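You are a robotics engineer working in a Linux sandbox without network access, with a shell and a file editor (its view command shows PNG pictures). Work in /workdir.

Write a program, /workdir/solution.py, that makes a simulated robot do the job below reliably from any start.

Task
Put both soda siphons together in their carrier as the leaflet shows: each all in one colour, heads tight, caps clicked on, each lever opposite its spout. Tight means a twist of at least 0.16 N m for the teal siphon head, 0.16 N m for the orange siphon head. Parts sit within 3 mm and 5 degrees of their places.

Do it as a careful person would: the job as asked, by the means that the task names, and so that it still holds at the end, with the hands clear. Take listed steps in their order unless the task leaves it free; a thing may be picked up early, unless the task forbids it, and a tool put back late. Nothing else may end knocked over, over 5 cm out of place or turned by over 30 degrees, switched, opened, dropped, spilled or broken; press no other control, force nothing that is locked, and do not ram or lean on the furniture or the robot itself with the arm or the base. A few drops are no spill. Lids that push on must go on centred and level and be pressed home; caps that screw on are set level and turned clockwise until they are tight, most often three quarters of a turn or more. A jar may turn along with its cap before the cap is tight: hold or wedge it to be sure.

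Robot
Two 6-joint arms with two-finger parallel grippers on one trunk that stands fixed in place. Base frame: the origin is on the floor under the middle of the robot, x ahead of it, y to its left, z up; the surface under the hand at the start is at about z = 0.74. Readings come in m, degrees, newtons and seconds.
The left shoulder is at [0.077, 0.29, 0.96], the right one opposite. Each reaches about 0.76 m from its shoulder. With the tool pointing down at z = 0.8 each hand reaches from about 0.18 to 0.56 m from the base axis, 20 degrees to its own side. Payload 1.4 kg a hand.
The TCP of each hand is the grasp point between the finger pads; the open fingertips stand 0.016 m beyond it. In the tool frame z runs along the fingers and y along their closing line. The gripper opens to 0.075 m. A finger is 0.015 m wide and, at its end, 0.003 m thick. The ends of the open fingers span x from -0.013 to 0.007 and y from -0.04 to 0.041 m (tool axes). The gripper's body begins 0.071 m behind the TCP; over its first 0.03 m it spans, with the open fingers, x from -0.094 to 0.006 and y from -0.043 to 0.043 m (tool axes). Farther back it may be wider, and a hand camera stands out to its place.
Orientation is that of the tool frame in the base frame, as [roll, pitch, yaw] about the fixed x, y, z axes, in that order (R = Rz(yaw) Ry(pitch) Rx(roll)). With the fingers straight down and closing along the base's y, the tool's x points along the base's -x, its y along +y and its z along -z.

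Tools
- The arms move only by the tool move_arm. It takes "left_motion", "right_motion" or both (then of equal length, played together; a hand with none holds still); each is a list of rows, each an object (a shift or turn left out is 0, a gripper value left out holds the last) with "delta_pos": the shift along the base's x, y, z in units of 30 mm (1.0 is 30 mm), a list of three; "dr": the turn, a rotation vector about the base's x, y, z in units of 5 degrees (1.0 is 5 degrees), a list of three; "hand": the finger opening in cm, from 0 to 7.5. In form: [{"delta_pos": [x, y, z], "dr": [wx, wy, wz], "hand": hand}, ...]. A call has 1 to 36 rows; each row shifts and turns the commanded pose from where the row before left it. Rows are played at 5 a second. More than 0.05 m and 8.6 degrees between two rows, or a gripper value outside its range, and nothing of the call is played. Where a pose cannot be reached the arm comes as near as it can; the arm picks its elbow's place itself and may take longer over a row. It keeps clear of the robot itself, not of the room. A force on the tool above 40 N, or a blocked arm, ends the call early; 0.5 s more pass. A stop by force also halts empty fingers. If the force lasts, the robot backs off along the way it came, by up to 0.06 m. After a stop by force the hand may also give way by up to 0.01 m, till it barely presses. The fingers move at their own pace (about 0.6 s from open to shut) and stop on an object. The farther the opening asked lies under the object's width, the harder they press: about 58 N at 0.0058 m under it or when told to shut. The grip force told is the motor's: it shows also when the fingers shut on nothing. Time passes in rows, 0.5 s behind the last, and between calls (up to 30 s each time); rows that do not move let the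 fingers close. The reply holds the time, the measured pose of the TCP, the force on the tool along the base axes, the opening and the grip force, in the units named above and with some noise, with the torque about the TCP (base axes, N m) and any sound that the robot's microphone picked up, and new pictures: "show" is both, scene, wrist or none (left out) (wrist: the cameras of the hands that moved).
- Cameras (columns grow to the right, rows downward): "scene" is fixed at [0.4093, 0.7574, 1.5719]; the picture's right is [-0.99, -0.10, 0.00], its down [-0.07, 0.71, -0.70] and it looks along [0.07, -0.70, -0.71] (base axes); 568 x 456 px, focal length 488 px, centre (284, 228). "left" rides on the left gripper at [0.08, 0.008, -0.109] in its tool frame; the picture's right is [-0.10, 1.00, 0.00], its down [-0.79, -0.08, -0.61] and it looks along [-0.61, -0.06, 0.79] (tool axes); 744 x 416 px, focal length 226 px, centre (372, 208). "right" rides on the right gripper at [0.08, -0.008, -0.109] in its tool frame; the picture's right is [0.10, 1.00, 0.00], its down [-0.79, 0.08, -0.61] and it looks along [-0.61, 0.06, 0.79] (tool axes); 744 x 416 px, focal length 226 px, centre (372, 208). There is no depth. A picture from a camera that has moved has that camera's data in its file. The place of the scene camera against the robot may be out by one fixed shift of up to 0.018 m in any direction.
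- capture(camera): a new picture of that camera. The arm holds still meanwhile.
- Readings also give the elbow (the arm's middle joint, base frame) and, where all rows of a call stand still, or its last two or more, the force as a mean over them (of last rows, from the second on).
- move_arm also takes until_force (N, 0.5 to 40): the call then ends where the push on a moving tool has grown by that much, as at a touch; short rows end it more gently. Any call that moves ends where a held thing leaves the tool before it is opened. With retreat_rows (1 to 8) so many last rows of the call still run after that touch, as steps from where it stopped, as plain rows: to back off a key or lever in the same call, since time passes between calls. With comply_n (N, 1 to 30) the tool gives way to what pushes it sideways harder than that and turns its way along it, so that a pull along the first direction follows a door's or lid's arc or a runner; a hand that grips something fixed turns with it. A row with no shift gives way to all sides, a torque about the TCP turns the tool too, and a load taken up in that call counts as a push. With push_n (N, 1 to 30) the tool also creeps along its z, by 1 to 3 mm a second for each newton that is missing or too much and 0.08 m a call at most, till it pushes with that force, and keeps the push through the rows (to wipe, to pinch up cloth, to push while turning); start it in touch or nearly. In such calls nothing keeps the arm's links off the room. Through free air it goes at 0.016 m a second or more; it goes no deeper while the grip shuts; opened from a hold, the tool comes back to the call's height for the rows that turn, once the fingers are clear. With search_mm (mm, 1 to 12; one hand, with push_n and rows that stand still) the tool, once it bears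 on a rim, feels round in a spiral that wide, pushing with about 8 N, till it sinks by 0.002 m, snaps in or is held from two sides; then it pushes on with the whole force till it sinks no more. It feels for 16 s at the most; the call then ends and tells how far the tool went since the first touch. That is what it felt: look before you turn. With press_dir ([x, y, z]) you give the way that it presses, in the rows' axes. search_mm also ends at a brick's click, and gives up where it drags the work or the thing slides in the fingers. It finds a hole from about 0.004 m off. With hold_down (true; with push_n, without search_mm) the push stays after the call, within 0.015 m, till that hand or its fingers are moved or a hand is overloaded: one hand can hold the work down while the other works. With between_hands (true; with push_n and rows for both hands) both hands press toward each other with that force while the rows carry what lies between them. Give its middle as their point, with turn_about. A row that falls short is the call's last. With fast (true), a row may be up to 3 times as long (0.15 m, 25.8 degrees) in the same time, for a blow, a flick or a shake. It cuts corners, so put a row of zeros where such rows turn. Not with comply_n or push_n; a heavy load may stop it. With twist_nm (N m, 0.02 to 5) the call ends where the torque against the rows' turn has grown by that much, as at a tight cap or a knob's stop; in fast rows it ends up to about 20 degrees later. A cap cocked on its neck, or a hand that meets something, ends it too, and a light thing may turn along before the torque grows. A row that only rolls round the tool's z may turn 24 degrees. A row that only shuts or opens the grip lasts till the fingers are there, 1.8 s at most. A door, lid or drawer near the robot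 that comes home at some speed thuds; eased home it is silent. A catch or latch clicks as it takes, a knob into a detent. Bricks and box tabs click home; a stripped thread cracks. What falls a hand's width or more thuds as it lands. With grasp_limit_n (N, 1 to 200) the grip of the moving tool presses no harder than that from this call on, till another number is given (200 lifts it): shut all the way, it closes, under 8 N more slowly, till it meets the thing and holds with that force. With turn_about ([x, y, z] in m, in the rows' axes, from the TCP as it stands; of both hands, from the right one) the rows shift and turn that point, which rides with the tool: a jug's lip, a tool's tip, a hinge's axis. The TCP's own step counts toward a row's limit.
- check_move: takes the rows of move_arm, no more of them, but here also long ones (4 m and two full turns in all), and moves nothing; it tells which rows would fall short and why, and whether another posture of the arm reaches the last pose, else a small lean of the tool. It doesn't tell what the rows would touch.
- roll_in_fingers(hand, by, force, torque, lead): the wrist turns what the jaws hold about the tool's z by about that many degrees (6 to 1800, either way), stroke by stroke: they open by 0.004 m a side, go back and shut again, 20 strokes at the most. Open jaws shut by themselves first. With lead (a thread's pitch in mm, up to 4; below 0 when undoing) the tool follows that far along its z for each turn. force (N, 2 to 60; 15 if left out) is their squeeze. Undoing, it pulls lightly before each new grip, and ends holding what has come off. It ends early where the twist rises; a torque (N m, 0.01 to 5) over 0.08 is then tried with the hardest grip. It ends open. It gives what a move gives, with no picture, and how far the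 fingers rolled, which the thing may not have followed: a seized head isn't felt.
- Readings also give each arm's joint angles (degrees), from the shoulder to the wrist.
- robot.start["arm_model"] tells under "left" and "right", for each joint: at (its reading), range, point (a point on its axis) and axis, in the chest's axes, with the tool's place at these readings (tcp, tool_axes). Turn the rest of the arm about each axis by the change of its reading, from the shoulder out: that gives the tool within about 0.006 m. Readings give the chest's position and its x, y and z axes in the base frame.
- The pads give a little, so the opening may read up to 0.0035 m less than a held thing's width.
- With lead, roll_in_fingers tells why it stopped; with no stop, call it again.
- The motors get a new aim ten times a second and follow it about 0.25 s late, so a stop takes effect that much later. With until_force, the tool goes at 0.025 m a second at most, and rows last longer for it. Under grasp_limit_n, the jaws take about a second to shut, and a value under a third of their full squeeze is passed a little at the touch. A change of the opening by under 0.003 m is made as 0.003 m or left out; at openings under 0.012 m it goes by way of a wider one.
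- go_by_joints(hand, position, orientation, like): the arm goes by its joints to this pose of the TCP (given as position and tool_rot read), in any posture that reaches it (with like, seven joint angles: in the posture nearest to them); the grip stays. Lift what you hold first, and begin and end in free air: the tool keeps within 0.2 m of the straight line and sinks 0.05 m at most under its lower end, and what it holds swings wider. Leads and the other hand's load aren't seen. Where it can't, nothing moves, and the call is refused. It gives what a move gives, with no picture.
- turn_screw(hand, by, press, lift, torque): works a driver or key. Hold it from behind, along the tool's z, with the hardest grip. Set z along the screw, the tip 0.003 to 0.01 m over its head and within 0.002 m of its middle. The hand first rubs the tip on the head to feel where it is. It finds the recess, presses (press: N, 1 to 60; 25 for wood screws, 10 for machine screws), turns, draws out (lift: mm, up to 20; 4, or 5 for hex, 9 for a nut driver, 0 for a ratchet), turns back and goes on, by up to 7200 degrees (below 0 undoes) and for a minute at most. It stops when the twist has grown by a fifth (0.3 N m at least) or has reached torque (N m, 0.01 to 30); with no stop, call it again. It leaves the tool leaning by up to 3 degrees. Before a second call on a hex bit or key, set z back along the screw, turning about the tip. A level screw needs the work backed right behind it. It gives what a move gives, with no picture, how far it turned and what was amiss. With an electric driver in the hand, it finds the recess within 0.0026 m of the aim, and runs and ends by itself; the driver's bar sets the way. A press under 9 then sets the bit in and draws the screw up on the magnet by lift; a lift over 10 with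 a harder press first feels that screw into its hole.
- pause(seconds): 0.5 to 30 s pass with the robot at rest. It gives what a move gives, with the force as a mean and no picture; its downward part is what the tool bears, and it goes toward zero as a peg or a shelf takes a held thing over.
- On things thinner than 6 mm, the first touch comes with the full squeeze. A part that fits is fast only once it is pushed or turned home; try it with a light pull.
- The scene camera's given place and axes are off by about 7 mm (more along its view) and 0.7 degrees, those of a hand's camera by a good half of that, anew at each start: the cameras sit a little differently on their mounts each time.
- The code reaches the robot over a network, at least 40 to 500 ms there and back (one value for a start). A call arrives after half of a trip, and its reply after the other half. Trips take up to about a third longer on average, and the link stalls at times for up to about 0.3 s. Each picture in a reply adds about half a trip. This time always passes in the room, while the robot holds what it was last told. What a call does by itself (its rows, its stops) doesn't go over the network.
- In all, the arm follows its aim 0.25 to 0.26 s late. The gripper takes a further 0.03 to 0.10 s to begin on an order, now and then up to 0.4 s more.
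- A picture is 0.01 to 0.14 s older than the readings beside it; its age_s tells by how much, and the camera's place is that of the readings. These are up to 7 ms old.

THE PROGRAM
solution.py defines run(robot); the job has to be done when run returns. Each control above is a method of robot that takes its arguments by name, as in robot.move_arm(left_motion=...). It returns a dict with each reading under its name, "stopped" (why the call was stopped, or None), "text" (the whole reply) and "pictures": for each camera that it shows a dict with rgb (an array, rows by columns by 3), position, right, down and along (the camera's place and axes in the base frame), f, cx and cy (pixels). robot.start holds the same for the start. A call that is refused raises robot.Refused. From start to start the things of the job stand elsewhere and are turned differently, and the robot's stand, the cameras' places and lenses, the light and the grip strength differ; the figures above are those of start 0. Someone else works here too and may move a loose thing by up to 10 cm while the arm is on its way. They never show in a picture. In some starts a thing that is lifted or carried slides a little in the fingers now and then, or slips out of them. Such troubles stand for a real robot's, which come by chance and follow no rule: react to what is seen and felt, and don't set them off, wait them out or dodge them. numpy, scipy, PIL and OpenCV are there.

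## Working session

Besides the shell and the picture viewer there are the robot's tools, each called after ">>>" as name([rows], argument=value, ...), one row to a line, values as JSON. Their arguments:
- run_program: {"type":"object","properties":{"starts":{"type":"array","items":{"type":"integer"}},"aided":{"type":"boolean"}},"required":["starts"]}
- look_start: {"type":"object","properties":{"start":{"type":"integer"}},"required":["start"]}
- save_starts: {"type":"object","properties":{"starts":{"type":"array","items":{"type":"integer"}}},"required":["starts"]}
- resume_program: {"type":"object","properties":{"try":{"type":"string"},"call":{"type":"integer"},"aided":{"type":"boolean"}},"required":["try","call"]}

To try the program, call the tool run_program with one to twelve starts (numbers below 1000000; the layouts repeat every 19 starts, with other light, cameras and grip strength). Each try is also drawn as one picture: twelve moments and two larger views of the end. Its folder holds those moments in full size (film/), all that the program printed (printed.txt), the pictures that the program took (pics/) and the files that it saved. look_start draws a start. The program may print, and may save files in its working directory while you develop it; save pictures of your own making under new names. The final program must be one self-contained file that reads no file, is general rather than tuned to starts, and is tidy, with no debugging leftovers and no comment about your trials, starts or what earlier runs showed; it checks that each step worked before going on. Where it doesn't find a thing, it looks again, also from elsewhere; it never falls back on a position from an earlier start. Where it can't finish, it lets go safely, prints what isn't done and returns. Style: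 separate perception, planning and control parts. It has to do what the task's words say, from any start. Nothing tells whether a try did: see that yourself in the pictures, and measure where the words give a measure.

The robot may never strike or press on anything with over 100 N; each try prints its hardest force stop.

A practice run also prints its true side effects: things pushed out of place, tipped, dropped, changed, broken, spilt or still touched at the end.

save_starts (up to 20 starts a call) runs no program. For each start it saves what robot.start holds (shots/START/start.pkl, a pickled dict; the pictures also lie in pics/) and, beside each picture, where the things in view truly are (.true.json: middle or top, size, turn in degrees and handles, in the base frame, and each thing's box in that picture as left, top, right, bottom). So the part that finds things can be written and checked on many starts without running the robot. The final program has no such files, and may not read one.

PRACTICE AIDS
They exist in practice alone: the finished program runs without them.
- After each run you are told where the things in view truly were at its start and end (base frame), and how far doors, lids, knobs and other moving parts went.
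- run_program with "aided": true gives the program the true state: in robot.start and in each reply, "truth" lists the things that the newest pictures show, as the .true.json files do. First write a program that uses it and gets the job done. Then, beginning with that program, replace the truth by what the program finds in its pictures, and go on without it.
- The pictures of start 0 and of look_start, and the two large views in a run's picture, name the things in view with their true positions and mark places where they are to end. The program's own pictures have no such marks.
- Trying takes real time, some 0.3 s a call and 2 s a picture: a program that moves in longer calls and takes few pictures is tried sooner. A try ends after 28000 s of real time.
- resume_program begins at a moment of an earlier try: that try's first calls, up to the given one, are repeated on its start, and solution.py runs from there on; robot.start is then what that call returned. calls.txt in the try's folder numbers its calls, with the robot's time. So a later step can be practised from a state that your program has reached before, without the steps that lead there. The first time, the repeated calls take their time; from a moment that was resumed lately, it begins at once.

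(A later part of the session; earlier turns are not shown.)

```bash
cd /workdir && for r in 009_start0 009_start6 012_start0 013_start0 015_start0 018_start0 022_start0 023_start0 024_start0; do echo $r $(head -1 runs/$r/log.txt | cut -c1-14) $(grep -c ' look ' runs/$r/log.txt) looks $(tail -1 runs/$r/printed.txt); done; cut -c1-200 runs/013_start0/log.txt | tail -60; cut -c1-200 runs/012_start0/log.txt | tail -42
```

```text
009_start0 0 0.0 su 46 looks 124 calls, 202 s, real 309 s, cpu 27 s, 451 MB
009_start6 0 0.0 su 25 looks 57 calls, 101 s, real 148 s, cpu 18 s, 440 MB
012_start0 117 187.3 RE 14 looks 148 calls, 236 s, real 85 s, cpu 7 s, 339 MB
013_start0 148 237.3 RE 14 looks 187 calls, 304 s, real 97 s, cpu 6 s, 297 MB
015_start0 210 386.7 RE 18 looks 253 calls, 456 s, real 111 s, cpu 10 s, 337 MB
018_start0 251 454.9 RE 25 looks 345 calls, 658 s, real 388 s, cpu 13 s, 349 MB
022_start0 345 658.5 RE 10 looks 395 calls, 741 s, real 221 s, cpu 7 s, 300 MB
023_start0 395 741.1 RE 42 looks 576 calls, 992 s, real 451 s, cpu 20 s, 363 MB
024_start0 576 993.8 RE 9 looks 594 calls, 1016 s, real 101 s, cpu 4 s, 272 MB
 148  237.3 RESUMED 012_start0 148 snapshot of 148 [array([-0. , -0.1,  0.2, -0.2,  0. , -0. ]), array([ 0.,  0., -0., -0., -0., -0.])]
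 148  237.3 insert STEP white tube
 148  237.3   take white tube right lean 75 at [ 0.48 -0.18  0.75] q [ 21.  17. 148. -57. -14.  -6.]
 149  244.8     run right 25 rows miss [ 0.   0.2 -0.1  0.3 -0.   0.2] [-0.0  0.0 -1.4 -0.3  0.3  0.1]
 150  244.8     look right cam 1.5mm 0.48deg tbottle:200/97^4.3 obottle:278/96^3.7 wtube:147/95^2.8 wtube:72/95^2.6
 150  244.8     trim 0 calls [-0.1 -1.8 -0.3  0.8 -0.6 -0.3] -> [-0.1 -1.8 -0.3  0.8 -0.6 -0.3] True
 151  248.0     run right 7 rows miss [ 0.2  0.5  0.3 -0.1 -0.   0.1] [-2.2  0.3 -4.8 -0.3  0.6  0.2]
 152  248.0     look right cam 1.6mm 0.27deg wcarrier:349/99 tbottle:330/86 obottle:248/86^1.2 bstand:146/99^1.9 wtube:414/99^1.8 wtube:467/99^2.1 thead:115/97^2.1 ohead:137/98^2.5 rseal:46/99
 153  249.8     pulse [-0.2   0.   -0.36  0.    0.    0.13] -> [-0.31  0.03 -0.87  0.02 -0.09  0.2 ]
 154  250.8     pulse [ 0.    0.    0.17  0.45  0.25 -0.11] -> [-0.1   0.    0.4   0.3   0.28 -0.12]
 154  250.8     trim 2 calls [ 3.3 -0.7  1.6 -0.0 -0.5  0.0] -> [ 0.3  0.9 -0.2 -0.1 -0.3  0.2] True
 155  252.8     fingers (0, 20) 17.2
 156  255.6     run right 8 rows miss [ 0.   0.5 -0.2  0.1 -0.1 -0. ] [ 0.9  0.1 -1.9 -0.1  0.3 -0.1]
 157  255.6     look right cam 1.1mm 0.11deg tbottle:167/96^1.0 obottle:263/96^1.2 wtube:386/99^1.9 wtube:88/99^2.2
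 157  255.6   park left
 158  263.9     run left 33 rows miss [-0.4 -0.8  0.6 -0.4  0.2  0.2] [-0.7 -1.9  0.9  0.3 -0.5 -0.1]
 159  271.0   run right 29 rows miss [-0.1 -0.5  0.7 -0.3  0.3  0.1] [-1.3 -1.4 -0.4 -0.0  0.0  0.2]
 160  271.0   look right cam 0.0mm 0.00deg wtube:385/99
 160  271.0   watch left
 161  277.1     run left 23 rows miss [0.1 0.1 0.3 0.1 0.1 0.4] [-1.0  1.4 -3.3 -0.2  0.6  0.4]
 161  277.1   watching True from [-124.79  137.09   46.03]
 162  278.9   run right 3 rows miss [-0.1 -0.1 -0.1  0.6  0.1 -0. ] [-0.1 -1.3 -0.2 -0.2  0.3  0.0]
 163  278.9   look right cam 0.0mm 0.00deg wtube:384/99
 164  278.9   look left cam 1.3mm 0.19deg tbottle:224/97^1.9 obottle:294/98^1.9 wtube:291/99 thead:65/87^2.6 rseal:91/99^1.9
 164  278.9   OFFSET [ -0.2  -0.5 137.7  -0.4  -0.2  -0.0] +- [0.6 0.6 0.3 0.2 0.2 0.2]
 164  278.9   enter 
 165  280.4     pulse [ 0.    0.36  0.    0.    0.   -0.17] -> [ 0.05  0.66 -0.03 -0.03  0.04 -0.02]
 166  281.4     pulse [ 0.   -0.21  0.    0.    0.    0.  ] -> [-0.04  0.   -0.03 -0.   -0.03  0.02]
 167  282.4     pulse [ 0.   -0.19  0.    0.    0.   -0.07] -> [-0.03 -0.02 -0.01  0.01 -0.03 -0.04]
 168  283.4     pulse [ 0.   -0.17  0.    0.    0.   -0.14] -> [-0.05  0.02 -0.06  0.05  0.03 -0.07]
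 169  284.4     pulse [ 0.   -0.16  0.    0.    0.   -0.15] -> [-0.07  0.02 -0.29 -0.01  0.07 -0.02]
 170  285.4     pulse [ 0.   -0.1   0.    0.32  0.   -0.21] -> [-0.01 -0.03  0.01  0.21  0.01 -0.18]
 171  286.4     pulse [ 0.   -0.09  0.    0.18  0.   -0.08] -> [-0.02 -0.15 -0.01  0.31  0.03 -0.02]
 172  287.4     pulse [ 0.    0.    0.   -0.07  0.   -0.09] -> [ 0.04 -0.01  0.01  0.   -0.07 -0.08]
 172  287.4     trim 8 calls [ 0.1  0.6  4.2  0.2  0.4 -0.0] -> [-0.3  0.2 -0.1  0.1 -0.3 -0.1] True
 173  287.4     look right cam 0.1mm 0.01deg wtube:381/99
 174  287.4     look left cam 0.3mm 0.04deg tbottle:224/97 obottle:294/97 wtube:304/99 thead:31/99 rseal:75/99
 174  287.4     OFFSET [ -0.1  -0.0 133.4   0.2  -0.1   0.0] +- [0.5 0.6 0.3 0.2 0.2 0.1]
 175  289.3     pulse [0.   0.28 0.   0.   0.   0.  ] -> [-0.02  0.39  0.01  0.01  0.01  0.01]
 176  290.3     pulse [0.   0.28 0.   0.   0.   0.  ] -> [-0.01  0.02  0.    0.    0.04  0.02]
 177  291.4     pulse [0.   0.28 0.   0.   0.   0.  ] -> [ 0.05  0.18 -0.06  0.   -0.11  0.04]
 178  292.4     pulse [0.   0.28 0.   0.   0.   0.  ] -> [-0.05  0.4   0.04 -0.09  0.01  0.03]
 178  292.4   entered True [ -1.0   0.0 123.4   0.8   0.6  -0.0]
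 179  292.4   look right cam 0.1mm 0.01deg wtube:381/99
 180  292.4   look left cam 0.1mm 0.02deg tbottle:220/97 obottle:294/97 wtube:295/99 thead:58/98 rseal:75/99
 180  292.4   OFFSET [ -0.8  -0.5 123.5   0.6   0.5  -0.0] +- [0.5 0.6 0.5 0.2 0.2 0.1]
 181  299.4   run right 26 rows miss [-0.2 -0.1 -0.3  0.1  0.2 -0. ] [ 1.8 -0.5  2.9  0.2 -0.2 -0.0]
 182  299.4   look right cam 1.0mm 0.09deg tbottle:381/73^1.3 obottle:295/97^1.3 rseal:72/99^1.2
 183  299.4   look left cam 0.1mm 0.04deg tbottle:223/96 obottle:179/87 thead:61/88 rseal:31/99
 183  299.4   OFFSET [ 0.7 -1.8  2.6 -0.1 -0.3 -0.0] +- [1.4 0.9 0.3 0.4 0.6 0.1]
 184  301.4   fingers (0.032799999999999996,) 32.8
 185  303.6   run right 5 rows miss [ 0.1  0.5 -0.  -0.2  0.  -0. ] [-0.2  1.0 -4.1 -0.2  0.2  0.1]
 186  303.6   look right cam 1.0mm 0.07deg tbottle:151/84^1.0 obottle:60/84 wtube:84/99^2.5 rseal:36/99
 187  303.6   look left cam 0.1mm 0.02deg tbottle:216/97 obottle:285/98 wtube:64/97^1.4 thead:61/88 rseal:40/99
 187  303.6   OFFSET [-2.2 -0.0 -0.2  0.1  1.1 -0.0] +- [1.5 1.3 0.2 0.5 0.7 0.1]
 187  303.6 TRUTH dip tube [0.552, 0.082, 0.856] yaw -91.0 tilt 0 [0.785, 0.927] {}
 187  303.6 TRUTH dip tube [0.452, -0.24, 0.819] yaw -115.0 tilt 0 [0.748, 0.89] {}
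 187  303.6 TRUTH tube stand [0.466, -0.211, 0.769] yaw -115.0 tilt 0 [0.74, 0.798] {}
 187  303.6 MARK tube
 126  205.3   look left cam 0.5mm 0.10deg wcarrier:542/99 tbottle:323/98 obottle:96/99 rseal:125/96
 127  213.3 run left 30 rows miss [ 0.2  0.1 -0.8  0.5  0.2  0.1] [ 1.5  1.3  2.7 -0.0 -0.2  0.3]
 128  213.3 look left cam 1.1mm 0.18deg wcarrier:334/99^2.0 tbottle:312/98^1.8 obottle:289/99^2.0 bstand:219/99^2.2 wtube:251/98^2.0 thead:157/96^2.5 ohead:94/99^2.8 ocap:28/99^2.4 rseal:129/96 bpin:8
 128  213.3 watch right
 129  221.9   run right 33 rows miss [-0.2 -0.4  0.8 -0.5  0.3  0.1] [-0.8 -1.9 -0.1  0.2 -0.2  0.0]
 129  221.9 watching True from [ -71.06 -219.3    60.3 ]
 130  223.7 run left 3 rows miss [ 0.3  0.5 -0.4  0.1 -0.1 -0.3] [ 2.1  2.3 -2.0  0.2  0.1  0.1]
 131  223.7 look left cam 0.8mm 0.11deg wcarrier:422/99 tbottle:269/97 obottle:312/98 bstand:241/99^1.0 wtube:240/99^1.0 thead:158/97^1.0 ohead:99/98^1.1 rseal:132/96 bpin:87/98^1.2
 132  223.7 look right cam 2.2mm 0.17deg wcarrier:26/99^1.9 tbottle:240/97^2.0 obottle:169/99^2.4 rseal:76/98^3.3
 132  223.7 OFFSET [-0.0  1.9 12.8  0.2  0.7 -0.0] +- [0.2 0.2 0.2 0.3 0.3 0.1]
 132  223.7 MARK above
 132  223.7 enter 
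 133  225.7   pulse [ 0.    0.24  0.   -0.16 -0.31  0.89] -> [-0.    0.02  0.05 -0.48 -0.28  1.11]
 134  226.8   pulse [ 0.    0.1   0.25  0.    0.   -0.09] -> [-0.06  0.11  0.33 -0.06  0.   -0.08]
 135  227.8   pulse [ 0.    0.    0.    0.    0.   -0.53] -> [ 0.01  0.02 -0.07  0.04 -0.01 -0.51]
 135  227.8   trim 3 calls [-0.1 -2.1  2.2  0.3 -0.6 -0.0] -> [-0.0 -0.0 -0.2 -0.2 -0.8  0.2] True
 136  227.8   look left cam 0.4mm 0.08deg wcarrier:415/99 tbottle:283/97 obottle:259/98 bstand:242/99 wtube:239/99 thead:158/97 ohead:99/98 rseal:133/96 bpin:88/98
 137  227.8   look right cam 0.2mm 0.05deg wcarrier:26/99 tbottle:234/97 obottle:169/99 rseal:74/98
 137  227.8   OFFSET [ 0.5  0.2 10.4 -0.3  0.9  0.0] +- [0.2 0.2 0.2 0.3 0.3 0.1]
 138  229.6   pulse [0.   0.33 0.   0.   0.   0.  ] -> [-0.06  0.32  0.01 -0.01  0.01  0.  ]
 139  230.6   pulse [0.   0.33 0.   0.   0.   0.  ] -> [-0.09  0.41 -0.1  -0.03  0.02  0.01]
 140  231.6   pulse [0.   0.28 0.   0.   0.   0.  ] -> [ 0.03  0.31 -0.11  0.02 -0.03  0.  ]
 140  231.6 entered True [ 0.3 -0.8  2.3 -0.2  1.8  0.0]
 141  231.6 look left cam 0.7mm 0.11deg wcarrier:470/99^1.2 tbottle:223/96^1.1 obottle:293/99^1.2 bstand:268/98^1.3 wtube:231/99^1.3 thead:167/97^1.5 ohead:100/98^1.7 rseal:102/97 bpin:92/98^1.6
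 142  231.6 look right cam 0.1mm 0.03deg wcarrier:26/99 tbottle:207/97 obottle:169/99 rseal:50/88
 142  231.6 OFFSET [ 0.7  0.1  2.4 -0.2  1.6  0.0] +- [0.2 0.2 0.2 0.3 0.3 0.1]
 142  231.6 TRUTH rubber neck seal [0.552, 0.082, 0.91] yaw 52.0 tilt 1 [0.903, 0.918] {}
 142  231.6 TRUTH rubber neck seal [0.41, 0.047, 0.747] yaw 91.0 tilt 0 [0.74, 0.755] {}
 142  231.6 MARK entered
 143  233.5 fingers (0.039599999999999996,) 39.6
 144  233.5 look left cam 0.0mm 0.02deg wcarrier:465/99 tbottle:229/85 obottle:293/99 bstand:268/99 wtube:231/99 thead:167/97 ohead:100/98 rseal:93/99^2.6 bpin:92/98
 145  233.5 look right cam 0.1mm 0.03deg wcarrier:26/99 tbottle:202/97 obottle:169/99
 145  233.5 OFFSET [ 0.6  0.0 -0.3  0.3  0.8 -0.0] +- [0.2 0.2 0.2 0.5 0.4 0.1]
 145  233.5 TRUTH rubber neck seal [0.552, 0.082, 0.908] yaw 52.0 tilt 0 [0.9, 0.915] {}
 145  233.5 TRUTH rubber neck seal [0.41, 0.047, 0.747] yaw 91.0 tilt 0 [0.74, 0.755] {}
 146  236.5 run left 4 rows miss [ 0.1  0.1 -0.3  0.   0.   0. ] [ 1.1  0.2  0.7 -0.0 -0.2  0.1]
 147  236.5 look left cam 0.1mm 0.08deg wcarrier:353/99 tbottle:220/85 obottle:293/99 bstand:230/99 wtube:247/99 thead:157/97 ohead:95/99 ocap:30/87 rseal:94/99 bpin:87/97
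 148  236.5 look right cam 0.3mm 0.03deg wcarrier:26/99 tbottle:206/97 obottle:150/99 rseal:64/99
 148  236.5 OFFSET [ 0.5  0.0 -0.2  0.1  0.9 -0.0] +- [0.2 0.1 0.1 0.3 0.3 0.1]
 148  236.5 TRUTH rubber neck seal [0.552, 0.082, 0.908] yaw 52.0 tilt 0 [0.9, 0.915] {}
 148  236.5 TRUTH rubber neck seal [0.41, 0.047, 0.747] yaw 91.0 tilt 0 [0.74, 0.755] {}
 148  236.5 MARK released
```

```bash
cd /workdir && cut -c1-200 runs/015_start0/log.txt | tail -75; cut -c1-200 runs/018_start0/log.txt | head -60
```

```text
 210  386.7 RESUMED 014_start0 210 snapshot of 210 [array([-0. ,  0.1, -0. , -0. , -0. ,  0. ]), array([-0.,  0., -0., -0., -0.,  0.])]
 211  386.7 look right cam 2.5mm 0.30deg wcarrier:427/97^1.6 tbottle:176/99^1.6 thead:284/76^6.5 rseal:296/99^1.2 bpin:225/97^1.3
 211  386.7 take teal head left lean 75 at [0.29 0.16 0.77] q [ -1.  46. 109.  48. -24.  56.]
 211  386.7   park right
 213  400.3     run right 45 rows miss [-0.2 -0.7 -0.1  0.1  0.3  0.1] [-1.4  0.6  4.2 -0.2 -0.8  0.1]
 214  406.5   run left 25 rows miss [0.1 0.3 0.  0.2 0.1 0.2] [-1.3  0.9 -1.1  0.2  0.6  0.3]
 215  406.5   look left cam 2.5mm 0.57deg wcarrier:541/96^4.0 thead:215/98^3.0 rseal:160/99^2.9 bpin:184/86^3.6
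 215  406.5   trim 0 calls [-0.2 -1.5  0.9 -0.5 -0.3 -0.9] -> [-0.2 -1.5  0.9 -0.5 -0.3 -0.9] True
 216  409.4   run left 5 rows miss [ 0.2  0.  -0.  -0.4  0.2 -0.2] [ 1.8  1.2 -1.1  0.1 -0.6 -0.1]
 217  409.4   look left cam 1.2mm 0.19deg wcarrier:307/99^3.5 thead:348/98^1.0 rseal:236/99^1.6 bpin:100/95^1.9
 219  412.0   trim 2 calls [-2.2 -1.7 -2.1  0.1  0.5 -0.0] -> [ 0.7 -0.3  0.9  0.1 -0.4  0.1] True
 220  413.9   fingers (0, 40) 32.8
 221  416.1   run left 5 rows miss [-0.   0.5 -0.1 -0.2 -0.  -0.1] [ 0.1 -0.1 -2.2 -0.0  0.1 -0.1]
 222  416.1   look left cam 1.0mm 0.08deg wcarrier:539/98^1.2 thead:334/98^1.6 rseal:160/99 bpin:183/97^1.1
 224  427.0 run left 33 rows miss [ 0.2  0.4 -0.7  1.2 -0.4 -0.3] [ 1.1  1.0 -3.4  0.5  0.8 -0.2]
 224  427.0 TRUTH teal siphon head [0.569, 0.091, 0.967] yaw 118.0 tilt 0 [0.939, 0.996] {}
 225  427.0 look left cam 2.0mm 0.20deg tbottle:61/86^2.3 obottle:252/97^3.9 wtube:90/99^1.8 thead:328/98 ohead:79/99 rseal:55/99^2.3
 225  427.0 watch right
 226  434.5   run right 28 rows miss [ 0.   0.4 -0.1  0.2 -0.1 -0.1] [-0.3  0.1 -3.5 -0.3  0.5 -0.1]
 226  434.5 watching True from [-153.92 -171.56   57.44]
 227  436.1 run left 2 rows miss [ 0.2  0.3 -0.6  0.3 -0.1 -0.1] [ 2.6  0.9  0.3  0.1 -0.0  0.1]
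 228  436.1 look left cam 1.2mm 0.05deg tbottle:101/98^1.2 obottle:275/98^1.1 wtube:52/99^1.2 thead:328/98 ohead:62/99 rseal:56/99^1.2 bpin:27/99
 229  436.1 look right cam 1.2mm 0.13deg tbottle:190/75^2.4 obottle:125/86^5.7 thead:143/96 rseal:28/98^2.3
 229  436.1 OFFSET [ 4.0 -2.4 40.9 -0.2 -0.1 -0.0] +- [0.2 0.2 0.1 0.2 0.2 0.2]
 229  436.1 MARK above
 229  436.1 enter 
 234  442.1   trim 5 calls [ 4.2 -0.2  4.6 -0.1  0.2 -0.0] -> [-0.0 -0.3 -0.7 -0.4 -1.2 -0.0] True
 235  442.1   look left cam 0.2mm 0.09deg tbottle:127/96 obottle:277/98^5.6 wtube:39/99 wtube:26/94 thead:326/98 ohead:72/99^1.1 rseal:51/99 bpin:33/99^1.1
 236  442.1   look right cam 0.6mm 0.06deg tbottle:190/74 obottle:155/86^1.8 thead:145/96^1.2 rseal:28/86
 236  442.1   OFFSET [ 0.2 -0.8 35.8  0.1  1.2 -0.0] +- [0.2 0.2 0.1 0.2 0.2 0.2]
 239  446.2   trim 3 calls [ 0.4  0.5 -0.6 -0.5 -1.1 -0.1] -> [ 0.3 -0.0  0.4 -0.4 -1.0 -0.0] True
 240  446.2   look left cam 0.1mm 0.03deg tbottle:128/96 obottle:277/98 wtube:43/99 wtube:26/94 thead:330/98 ohead:83/99 rseal:52/99 bpin:32/99
 241  446.2   look right cam 0.1mm 0.03deg tbottle:190/74 obottle:155/98 thead:145/86 rseal:32/97
 241  446.2   OFFSET [ 0.5 -0.7 36.9 -0.0  1.0  0.0] +- [0.2 0.2 0.1 0.2 0.2 0.2]
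 242  448.2   trim 1 calls [ 0.6  0.2  0.4 -0.5 -0.9 -0.1] -> [-0.1 -0.1 -0.6 -0.4 -1.1 -0.0] True
 243  448.2   look left cam 0.1mm 0.02deg tbottle:127/96 obottle:279/99 wtube:36/99 wtube:30/95 thead:330/98 ohead:77/99 rseal:51/99 bpin:36/99
 244  448.2   look right cam 0.1mm 0.03deg tbottle:191/74 obottle:154/98 thead:146/97 rseal:30/86
 244  448.2   OFFSET [ 0.2 -0.0 35.8  0.2  1.2 -0.0] +- [0.2 0.2 0.1 0.2 0.2 0.2]
 246  451.2 entered True [-0.3  0.8 27.0  1.0  1.8 -0.0]
 247  451.2 look left cam 0.3mm 0.07deg tbottle:164/96 obottle:288/97 wtube:46/97 thead:331/98 ohead:39/99 rseal:33/99 bpin:82/98
 248  451.2 look right cam 0.1mm 0.02deg tbottle:191/74 obottle:154/97 thead:147/86
 248  451.2 OFFSET [-0.1  0.6 26.8  1.0  1.8 -0.0] +- [0.2 0.2 0.2 0.2 0.2 0.2]
 248  451.2 TRUTH teal siphon head [0.567, 0.089, 0.944] yaw 118.0 tilt 1 [0.916, 0.973] {}
 248  451.2 MARK entered
 249  454.3 run left 5 rows miss [ 0.1 -0.3 -0.1 -0.1 -0.3  0.1] [ 0.3 -0.4  3.7 -0.3 -0.4 -0.2]
 250  454.3 look left cam 0.8mm 0.07deg tbottle:212/96 obottle:257/98 wtube:51/99^1.1 thead:330/98 bpin:98/98
 251  454.3 look right cam 0.0mm 0.01deg tbottle:173/75 obottle:154/99 thead:153/76
 251  454.3 OFFSET [ 0.6  0.1 16.5 -0.5 -0.4 -0.0] +- [0.2 0.2 0.2 0.2 0.2 0.2]
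 251  454.3 TRUTH teal siphon head [0.567, 0.09, 0.934] yaw 119.0 tilt 1 [0.906, 0.963] {}
 251  454.3 MARK low
 252  456.2 fingers (0.0488,) 48.8
 253  456.2 look left cam 0.1mm 0.02deg obottle:254/98 wtube:51/99 thead:368/98^2.3 bpin:98/98 MISSED:teal bottle
 253  456.2 SETBACK the teal bottle isn't where it was
 253  456.2 Traceback (most recent call last):
  File "solution.py", line 1948, in run
    if DEV.get('script'): exec(open('/workdir/' + DEV['script']).read(), globals()); script(k or Assembler(robot))
                                                                                     ~~~~~~^^^^^^^^^^^^^^^^^^^^^^^
  File "<string>", line 16, in script
  File "solution.py", line 1871, in g
    try: r = f(*a, **k)
             ~^^^^^^^^^
  File "solution.py", line 1762, in look_at_joint
    self.check_sight(hand, joint.part, joint.base)
    ~~~~~~~~~~~~~~~~^^^^^^^^^^^^^^^^^^^^^^^^^^^^^^
  File "solution.py", line 1655, in check_sight
    raise Setback(f"the {thing.name} isn't where it was")
<run_path>.Setback: the teal bottle isn't where it was

 251  454.9 RESUMED 015_start0 251 snapshot of 251 [array([ 0.1,  0. ,  0. , -0. , -0. , -0. ]), array([ 0., -0.,  0., -0., -0., -0.])]
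 251  454.9 park right
 252  463.0   run right 28 rows miss [-0.1 -0.5  0.3 -0.1  0.1  0. ] [-1.4  0.4  0.8 -0.1 -0.3 -0.0]
 253  464.0 fingers (0.047,) 46.8
 254  464.0 look left cam 0.1mm 0.02deg tbottle:209/96^1.1 obottle:257/98 wtube:51/99 thead:375/99^1.8 bpin:98/98
 254  464.0 STATE start head (119.0, 0, 0.906) bottle ([0.551, 0.081, 0.829], -91.0, 0) carrier ([0.55, 0.02, 0.762], -90.0)
 254  464.0 -95 [ -6.  59.  40.  74. -76. -83.] 2.41 [27.75]
 254  464.0 -90 [ -7.  46.  65.  44. -75. -64.] 1.34 [31.3]
 254  464.0 -85 [ -7.  39.  79.  22. -72. -49.] 1.1 [32.54]
 254  464.0 -80 [ -7.  35.  89.   6. -69. -37.] 0.84 [32.53]
 254  464.0 -75 [ -8.  31.  96.  -6. -64. -29.] 0.65 [32.53]
 254  464.0 -70 [ -9.  29. 102. -14. -59. -23.] 0.55 [32.63]
 254  464.0 -65 [-10.  26. 106. -20. -54. -18.] 0.46 [32.62]
 254  464.0 -60 [-11.  24. 110. -25. -48. -14.] 0.37 [32.61]
 254  464.0 -55 [-12.  23. 114. -29. -43. -11.] 0.28 [32.6]
 254  464.0 -50 [-14.  21. 116. -32. -36.  -8.] 0.21 [32.59]
 254  464.0 -45 [-15.  20. 119. -34. -30.  -6.] 0.14 [32.57]
 254  464.0 -40 [-17.  19. 120. -36. -23.  -3.] 0.09 [32.56]
 254  464.0 -35 [-19.  18. 122. -37. -17.  -1.] 0.04 [32.67]
 254  464.0 -30 [-21.  17. 123. -38. -10.   1.] 0.02 [32.65]
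 254  464.0 -25 [-23.  17. 123. -38.  -3.   3.] 0.0 [32.64]
 254  464.0 -20 [-25.  17. 123. -38.   4.   4.] 0.0 [32.62]
 254  464.0 -15 [-27.  17. 122. -37.  11.   6.] 0.02 [32.61]
 254  464.0 -10 [-29.  18. 121. -36.  17.   8.] 0.05 [32.72]
 254  464.0 -5 [-31.  19. 119. -34.  24.  11.] 0.09 [32.71]
 254  464.0 0 [-33.  20. 117. -32.  30.  13.] 0.14 [32.69]
 254  464.0 5 [-35.  22. 115. -29.  37.  16.] 0.21 [32.68]
 254  464.0 10 [-36.  23. 112. -26.  43.  19.] 0.28 [32.67]
 254  464.0 15 [-37.  25. 108. -21.  48.  22.] 0.36 [32.78]
 254  464.0 20 [-38.  27. 104. -15.  54.  27.] 0.45 [32.77]
 254  464.0 25 [-39.  30.  98.  -8.  59.  32.] 0.54 [32.76]
 254  464.0 30 [-40.  33.  92.   2.  63.  39.] 0.63 [32.75]
 254  464.0 35 [-40.  37.  83.  15.  67.  49.] 0.76 [32.74]
 254  464.0 40 [-41.  42.  72.  33.  70.  61.] 0.95 [32.02]
 254  464.0 45 [-41.  51.  55.  57.  72.  77.] 1.1 [29.76]
 254  464.0 now -30.129333484297952
 254  464.0 window 35.0 -55.0
 255  469.2 run left 16 rows miss [ 0.3 -0.1 -0.3 -0.6 -0.4 -0.6] [ 2.9  0.3  3.4 -0.4 -0.3 -0.1]
 256  469.2 look left cam 0.8mm 0.21deg obottle:233/95^1.2 thead:378/87^1.6 MISSED:teal bottle
 261  474.8 trim 5 calls [-5.0  2.7 -4.7  0.7  0.1  0.2] -> [-1.0  0.1 -0.2  0.3 -1.1  0.0] True
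 262  476.2 fingers (0, 25) 33.6
 263  481.8 run left 21 rows miss [ 0.1  0.2 -0.4  0.6 -0.8  0. ] [-0.7 -0.6 -0.1 -0.2  0.4 -0.6]
 264  482.8 fingers (0.047,) 46.8
 265  482.8 look left cam 0.3mm 0.16deg tbottle:212/98^2.4 obottle:189/87^1.3 bstand:129/99 wtube:192/99^1.0 thead:373/98^5.3 bpin:76/98
 265  482.8 STATE swung 5 head (28.0, 0, 0.905) bottle ([0.549, 0.083, 0.829], -98.0, 0) carrier ([0.55, 0.02, 0.762], -90.0)
 265  482.8 SEEN [ -0.3  -0.6 154.4  -2.2  -0.5 -68.4]
 265  482.8 MARK 0
 266  488.8 run left 21 rows miss [ 0.2  0.   0.  -0.2 -0.4 -0.3] [ 1.3  0.9 -0.7 -0.1  0.2 -0.2]
 267  488.8 look left cam 0.8mm 0.03deg thead:353/87^2.2 MISSED:teal bottle MISSED:orange bottle
 268  490.3 trim 1 calls [-2.8  1.7 -1.1  0.3 -0.3  0.4] -> [-0.5 -0.8 -0.1 -0.6 -1.0  0.2] True
 269  491.7 fingers (0, 25) 33.6
 270  497.3 run left 21 rows miss [ 0.1  0.1 -0.3  0.3 -0.6 -0. ] [-0.3 -0.5  0.6 -0.1  0.1 -0.5]
 271  498.3 fingers (0.047,) 46.8
 272  498.3 look left cam 0.5mm 0.26deg tbottle:204/98^1.9 obottle:196/88^2.3 bstand:132/99^2.1 wtube:192/99^2.3 thead:364/99^2.4 bpin:76/98^2.8
 272  498.3 STATE swung 5 head (-62.0, 0, 0.905) bottle ([0.549, 0.083, 0.829], -100.0, 0) carrier ([0.55, 0.02, 0.762], -90.0)
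 272  498.3 SEEN [  -0.9    1.8  153.6   -1.3    0.1 -151.7]
 272  498.3 MARK 1
 273  504.3 run left 21 rows miss [ 0.   0.  -0.1  0.3 -0.3  0. ] [ 0.0 -0.3 -0.6 -0.1  0.3 -0.2]
 274  504.3 look left cam 0.4mm 0.05deg thead:354/97 MISSED:teal bottle MISSED:orange bottle
 276  506.8 trim 2 calls [-1.5  1.9 -1.0  0.3 -0.2  0.6] -> [ 0.0 -0.6 -0.1  0.4 -0.3  0.0] True
```

```bash
cd /workdir && for r in 019 020 021 022; do echo == $r; grep -E "SWING|  F |STATE|stopped|fingers \(0," runs/${r}_start0/log.txt | cut -c1-170 | head -42; done; grep -E "STATE|SEEN" runs/018_start0/log.txt | cut -c1-150
```

```text
== 019
 347  660.3 STATE start head (123.0, 0, 0.897) bottle ([0.549, 0.083, 0.829], -108.0, 0) carrier ([0.55, 0.02, 0.762], -90.0)
 351  668.8 fingers (0, 25) 34.0
 354  676.4 STATE swung 8 head (9.0, 0, 0.897) bottle ([0.551, 0.083, 0.829], 142.0, 0) carrier ([0.55, 0.02, 0.762], -90.0)
 358  687.2 fingers (0, 25) 31.6
 361  694.8 STATE swung 8 head (-103.0, 0, 0.897) bottle ([0.551, 0.083, 0.829], 30.0, 0) carrier ([0.55, 0.02, 0.762], -90.0)
 365  705.8 fingers (0, 25) 34.0
 368  713.5 STATE swung 8 head (145.0, 0, 0.897) bottle ([0.551, 0.083, 0.829], -81.0, 0) carrier ([0.55, 0.02, 0.762], -90.0)
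 372  725.1 fingers (0, 25) 31.6
 375  732.7 STATE swung 8 head (32.0, 0, 0.897) bottle ([0.551, 0.083, 0.829], 166.0, 0) carrier ([0.55, 0.02, 0.762], -90.0)
 379  743.8 fingers (0, 25) 34.0
 382  751.5 STATE swung 8 head (-81.0, 0, 0.897) bottle ([0.551, 0.083, 0.829], 53.0, 0) carrier ([0.55, 0.02, 0.762], -90.0)
 386  762.5 fingers (0, 25) 31.6
 389  770.1 STATE swung 8 head (167.0, 0, 0.897) bottle ([0.551, 0.083, 0.829], -59.0, 0) carrier ([0.55, 0.02, 0.762], -90.0)
 393  781.1 fingers (0, 25) 34.0
 396  789.2 STATE swung 8 head (55.0, 0, 0.897) bottle ([0.551, 0.083, 0.829], -170.0, 0) carrier ([0.55, 0.02, 0.762], -90.0)
 400  800.3 fingers (0, 25) 31.6
 403  808.0 STATE swung 8 head (-57.0, 0, 0.897) bottle ([0.551, 0.083, 0.829], 78.0, 0) carrier ([0.55, 0.02, 0.762], -90.0)
 408  820.0 fingers (0, 25) 34.0
 411  827.6 STATE swung 8 head (-170.0, 0, 0.897) bottle ([0.551, 0.083, 0.829], -36.0, 0) carrier ([0.55, 0.02, 0.762], -90.0)
== 020
 414  836.0 SWING 0 0 {}
 415  837.6    F [5.1, -4.9, -1.9] M [0.03, 0.05, 0.07] lag [ 0.54 -2.18  1.35 -1.44 -1.66 -0.67]
 416  839.2    F [4.8, -3.4, -1.5] M [0.03, 0.13, 0.06] lag [ 0.61 -2.05  1.25 -1.41 -1.73 -0.71]
 417  840.8    F [-4.5, 0.6, -1.0] M [-0.07, -0.08, 0.09] lag [ 0.75  0.39 -0.44  0.5  -2.08 -0.58]
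 418  842.4    F [-5.7, 0.7, 0.9] M [-0.03, -0.07, 0.03] lag [ 0.66  0.86 -0.79  1.06 -2.02 -0.69]
 419  844.0    F [-6.7, 0.7, 1.3] M [0.01, -0.07, 0.1] lag [ 0.59  1.16 -0.71  1.08 -1.84 -0.77]
 421  844.8 STATE swung 0 rel 225.0 head (-170.0, 0, 0.897) bottle ([0.551, 0.083, 0.829], -35.0, 0) carrier ([0.55, 0.02, 0.762], -90.0)
 425  852.9 SWING 0 0 {'twist_nm': 0.05}
 426  855.3    F [4.7, -3.5, -1.7] M [0.06, 0.08, 0.06] lag [ 0.57 -1.98  1.29 -1.72 -1.52 -0.57]
 427  857.0    F [5.3, -2.9, -1.7] M [0.03, 0.1, 0.1] lag [ 0.6  -1.91  1.38 -1.73 -1.28 -0.67]
 428  858.6    F [-4.8, 1.1, -0.1] M [-0.04, -0.06, 0.08] lag [ 0.62  0.33 -0.81  0.85 -1.67 -0.37]
 429  860.2    F [-5.7, 0.6, 1.2] M [-0.04, -0.05, 0.08] lag [ 0.73  0.9  -0.84  1.09 -2.09 -0.29]
 430  861.8    F [-7.3, 0.0, 0.6] M [0.01, -0.07, 0.05] lag [ 0.64  0.86 -0.76  1.49 -1.87 -0.86]
 432  862.6 STATE swung 0 rel 225.0 head (-170.0, 0, 0.897) bottle ([0.551, 0.083, 0.829], -35.0, 0) carrier ([0.55, 0.02, 0.762], -90.0)
 435  870.0 fingers (0, 40) 33.6
 435  870.0 SWING 0 40 {}
 436  871.6    F [4.1, -4.9, -0.2] M [0.0, 0.17, 0.04] lag [ 0.81 -1.7   1.52 -1.39 -1.84 -0.73]
 437  873.2    F [4.9, -4.6, 0.9] M [0.03, 0.21, 0.04] lag [ 0.79 -1.8   1.38 -0.95 -1.75 -0.82]
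 438  874.9    F [-4.0, 0.9, -0.2] M [-0.13, -0.09, 0.08] lag [ 0.74  0.54 -0.26  1.   -1.24 -0.77]
 439  876.5    F [-6.6, 0.0, 0.9] M [-0.17, -0.1, 0.08] lag [ 0.8   0.77 -0.74  1.42 -1.58 -1.13]
 440  878.1    F [-7.6, -0.6, 0.7] M [-0.14, 0.0, 0.08] lag [ 0.78  0.83 -0.47  0.96 -1.33 -1.1 ]
 443  879.9 STATE swung 0 rel 225.0 head (116.0, 0, 0.897) bottle ([0.551, 0.083, 0.829], -109.0, 0) carrier ([0.55, 0.02, 0.762], -90.0)
 449  890.2 fingers (0, 40) 33.2
 449  890.2 SWING 8 40 {}
 450  892.0    F [1.5, -3.7, 7.4] M [0.21, 0.06, 0.2] lag [ 1.01  1.24  3.46  6.93 -2.81 -0.54]
 451  893.6    F [1.9, -3.1, 6.1] M [0.17, -0.01, 0.19] lag [ 1.04  1.37  3.28  8.19 -2.15 -0.29]
 452  895.2    F [-4.2, -0.4, 7.4] M [-0.05, -0.17, 0.21] lag [ 1.07  3.3   2.54  9.37 -1.92 -0.61]
 453  896.8    F [-5.4, 0.0, 8.6] M [0.0, -0.13, 0.22] lag [ 0.82  3.52  1.87  9.15 -0.9  -0.81]
 454  898.4    F [-5.4, 0.6, 7.6] M [-0.11, -0.11, 0.14] lag [ 0.8   3.63  1.12  8.56  0.24 -0.77]
 457  900.4 STATE swung 8 rel 225.0 head (42.0, 0, 0.897) bottle ([0.551, 0.083, 0.829], 177.0, 0) carrier ([0.55, 0.02, 0.762], -90.0)
 462  910.5 fingers (0, 40) 31.6
 462  910.5 SWING 14 40 {}
 463  913.0   TEXT ['stopped in row 7 (left hand): the arm was blocked; the commanded pose is now the measured one']
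 463  913.0 stopped stopped in row 7 (left hand): the arm was blocked; the commanded pose is now the measured one
 466  914.8 STATE swung 14 rel 220.0 head (21.0, 0, 0.897) bottle ([0.549, 0.083, 0.829], 161.0, 0) carrier ([0.55, 0.02, 0.762], -90.0)
 474  925.6 fingers (0, 40) 33.6
 474  925.6 SWING 20 40 {}
 475  928.4   TEXT ['stopped in row 8 (left hand): the arm was blocked; the commanded pose is now the measured one']
 475  928.4 stopped stopped in row 8 (left hand): the arm was blocked; the commanded pose is now the measured one
 478  930.2 STATE swung 20 rel 217.0 head (8.0, 0, 0.897) bottle ([0.549, 0.082, 0.829], 151.0, 0) carrier ([0.55, 0.02, 0.762], -90.0)
 486  940.5 fingers (0, 40) 33.6
 486  940.5 SWING 20 40 {'twist_nm': 0.16}
== 021
 513  972.3 fingers (0, 40) 31.2
 520  989.5   TEXT ['stopped in row 17 (left hand): the arm was blocked; the commanded pose is now the measured one']
 520  989.5 stopped stopped in row 17 (left hand): the arm was blocked; the commanded pose is now the measured one
 522  995.2   TEXT ['stopped in row 18 (left hand): the arm was blocked; the commanded pose is now the measured one']
 522  995.2 stopped stopped in row 18 (left hand): the arm was blocked; the commanded pose is now the measured one
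 524  996.2 STATE  rel 210.0 head (-18.0, 4, 0.897) bottle ([0.556, 0.081, 0.832], 132.0, 4) carrier ([0.55, 0.02, 0.762], -90.0)
== 022
 349  666.7 fingers (0, 40) 31.2
 349  666.7 SWING 20 40 {'twist_nm': 0.35}
 352  674.5 STATE swung 20 -50 rel 216.0 head (68.0, 0, 0.897) bottle ([0.551, 0.083, 0.829], -148.0, 0) carrier ([0.55, 0.02, 0.762], -90.0)
 357  682.9 fingers (0, 40) 31.2
 357  682.9 SWING 20 40 {'twist_nm': 0.2}
 360  691.5 STATE swung 20 -50 rel 209.0 head (22.0, 0, 0.897) bottle ([0.551, 0.083, 0.829], 173.0, 0) carrier ([0.55, 0.02, 0.762], -90.0)
 365  700.7 fingers (0, 40) 31.2
 365  700.7 SWING 20 40 {'twist_nm': 0.1}
 366  702.0   TEXT ['stopped in row 4 (left hand): the torque grew by the amount asked; the commanded pose is now the measured one']
 366  702.0 stopped stopped in row 4 (left hand): the torque grew by the amount asked; the commanded pose is now the measured one
 371  706.5 STATE swung 20 0 rel 210.0 head (27.0, 0, 0.897) bottle ([0.551, 0.083, 0.829], 177.0, 0) carrier ([0.55, 0.02, 0.762], -90.0)
 375  712.2 fingers (0, 50) 31.2
 375  712.2 SWING 28 50 {'twist_nm': 0.25}
 376  717.2   TEXT ['stopped in row 16 (left hand): the arm was blocked; the commanded pose is now the measured one']
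 376  717.2 stopped stopped in row 16 (left hand): the arm was blocked; the commanded pose is now the measured one
 381  721.7 STATE swung 28 -21 rel 210.0 head (8.0, 0, 0.897) bottle ([0.551, 0.083, 0.829], 158.0, 0) carrier ([0.55, 0.02, 0.762], -90.0)
 385  727.8 fingers (0, 58) 33.6
 385  727.8 SWING 30 58 {}
 386  730.7   TEXT ['stopped in row 12 (left hand): the arm was blocked; the commanded pose is now the measured one']
 386  730.7 stopped stopped in row 12 (left hand): the arm was blocked; the commanded pose is now the measured one
 391  735.2 STATE swung 30 -3 rel 210.0 head (6.0, 0, 0.897) bottle ([0.55, 0.083, 0.829], 156.0, 0) carrier ([0.55, 0.02, 0.762], -90.0)
 254  464.0 STATE start head (119.0, 0, 0.906) bottle ([0.551, 0.081, 0.829], -91.0, 0) carrier ([0.55, 0.02, 0.762], -90.0)
 265  482.8 STATE swung 5 head (28.0, 0, 0.905) bottle ([0.549, 0.083, 0.829], -98.0, 0) carrier ([0.55, 0.02, 0.762], -90.0)
 265  482.8 SEEN [ -0.3  -0.6 154.4  -2.2  -0.5 -68.4]
 272  498.3 STATE swung 5 head (-62.0, 0, 0.905) bottle ([0.549, 0.083, 0.829], -100.0, 0) carrier ([0.55, 0.02, 0.762], -90.0)
 272  498.3 SEEN [  -0.9    1.8  153.6   -1.3    0.1 -151.7]
 280  515.1 STATE swung 5 head (-151.0, 0, 0.904) bottle ([0.549, 0.083, 0.829], -101.0, 0) carrier ([0.55, 0.02, 0.762], -90.0)
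 280  515.1 SEEN [ -1.4   2.2 152.5   1.8   0.8 119.8]
 288  531.7 STATE swung 5 head (120.0, 0, 0.903) bottle ([0.549, 0.083, 0.829], -101.0, 0) carrier ([0.55, 0.02, 0.762], -90.0)
 288  531.7 SEEN [ -0.2   0.9 152.4  -0.8   0.3  32.7]
 297  550.0 STATE swung 5 head (30.0, 0, 0.902) bottle ([0.549, 0.083, 0.829], -102.0, 0) carrier ([0.55, 0.02, 0.762], -90.0)
 297  550.0 SEEN [ -0.6   1.3 151.7  -0.3   0.1 -53.7]
 303  565.0 STATE swung 5 head (-60.0, 0, 0.902) bottle ([0.549, 0.083, 0.829], -102.0, 0) carrier ([0.55, 0.02, 0.762], -90.0)
 303  565.0 SEEN [  -0.1    0.6  150.6   -0.9   -0.0 -150.0]
 310  581.1 STATE swung 8 head (-149.0, 0, 0.901) bottle ([0.549, 0.083, 0.829], -103.0, 0) carrier ([0.55, 0.02, 0.762], -90.0)
 310  581.1 SEEN [ -0.7   1.5 149.4   1.4   0.3 121.3]
 317  596.7 STATE swung 8 head (121.0, 0, 0.9) bottle ([0.549, 0.083, 0.829], -104.0, 0) carrier ([0.55, 0.02, 0.762], -90.0)
 317  596.7 SEEN [ -0.2   0.5 149.1  -0.2   0.6  34.9]
 324  612.1 STATE swung 8 head (32.0, 0, 0.899) bottle ([0.549, 0.083, 0.829], -104.0, 0) carrier ([0.55, 0.02, 0.762], -90.0)
 324  612.1 SEEN [ -0.3   0.6 148.4  -0.6   0.5 -55.0]
 331  627.5 STATE swung 8 head (-58.0, 0, 0.899) bottle ([0.548, 0.083, 0.829], -105.0, 0) carrier ([0.55, 0.02, 0.762], -90.0)
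 331  627.5 SEEN [  -0.6    1.0  147.4   -1.0    0.4 -148.2]
 338  643.0 STATE swung 8 head (-148.0, 0, 0.898) bottle ([0.548, 0.083, 0.829], -106.0, 0) carrier ([0.55, 0.02, 0.762], -90.0)
 338  643.0 SEEN [ -0.9   1.7 146.0   1.3  -0.4 124.6]
 345  658.4 STATE swung 8 head (123.0, 0, 0.897) bottle ([0.549, 0.083, 0.829], -108.0, 0) carrier ([0.55, 0.02, 0.762], -90.0)
 345  658.4 SEEN [ -0.7   1.2 145.8   0.3   0.5  37.6]
```

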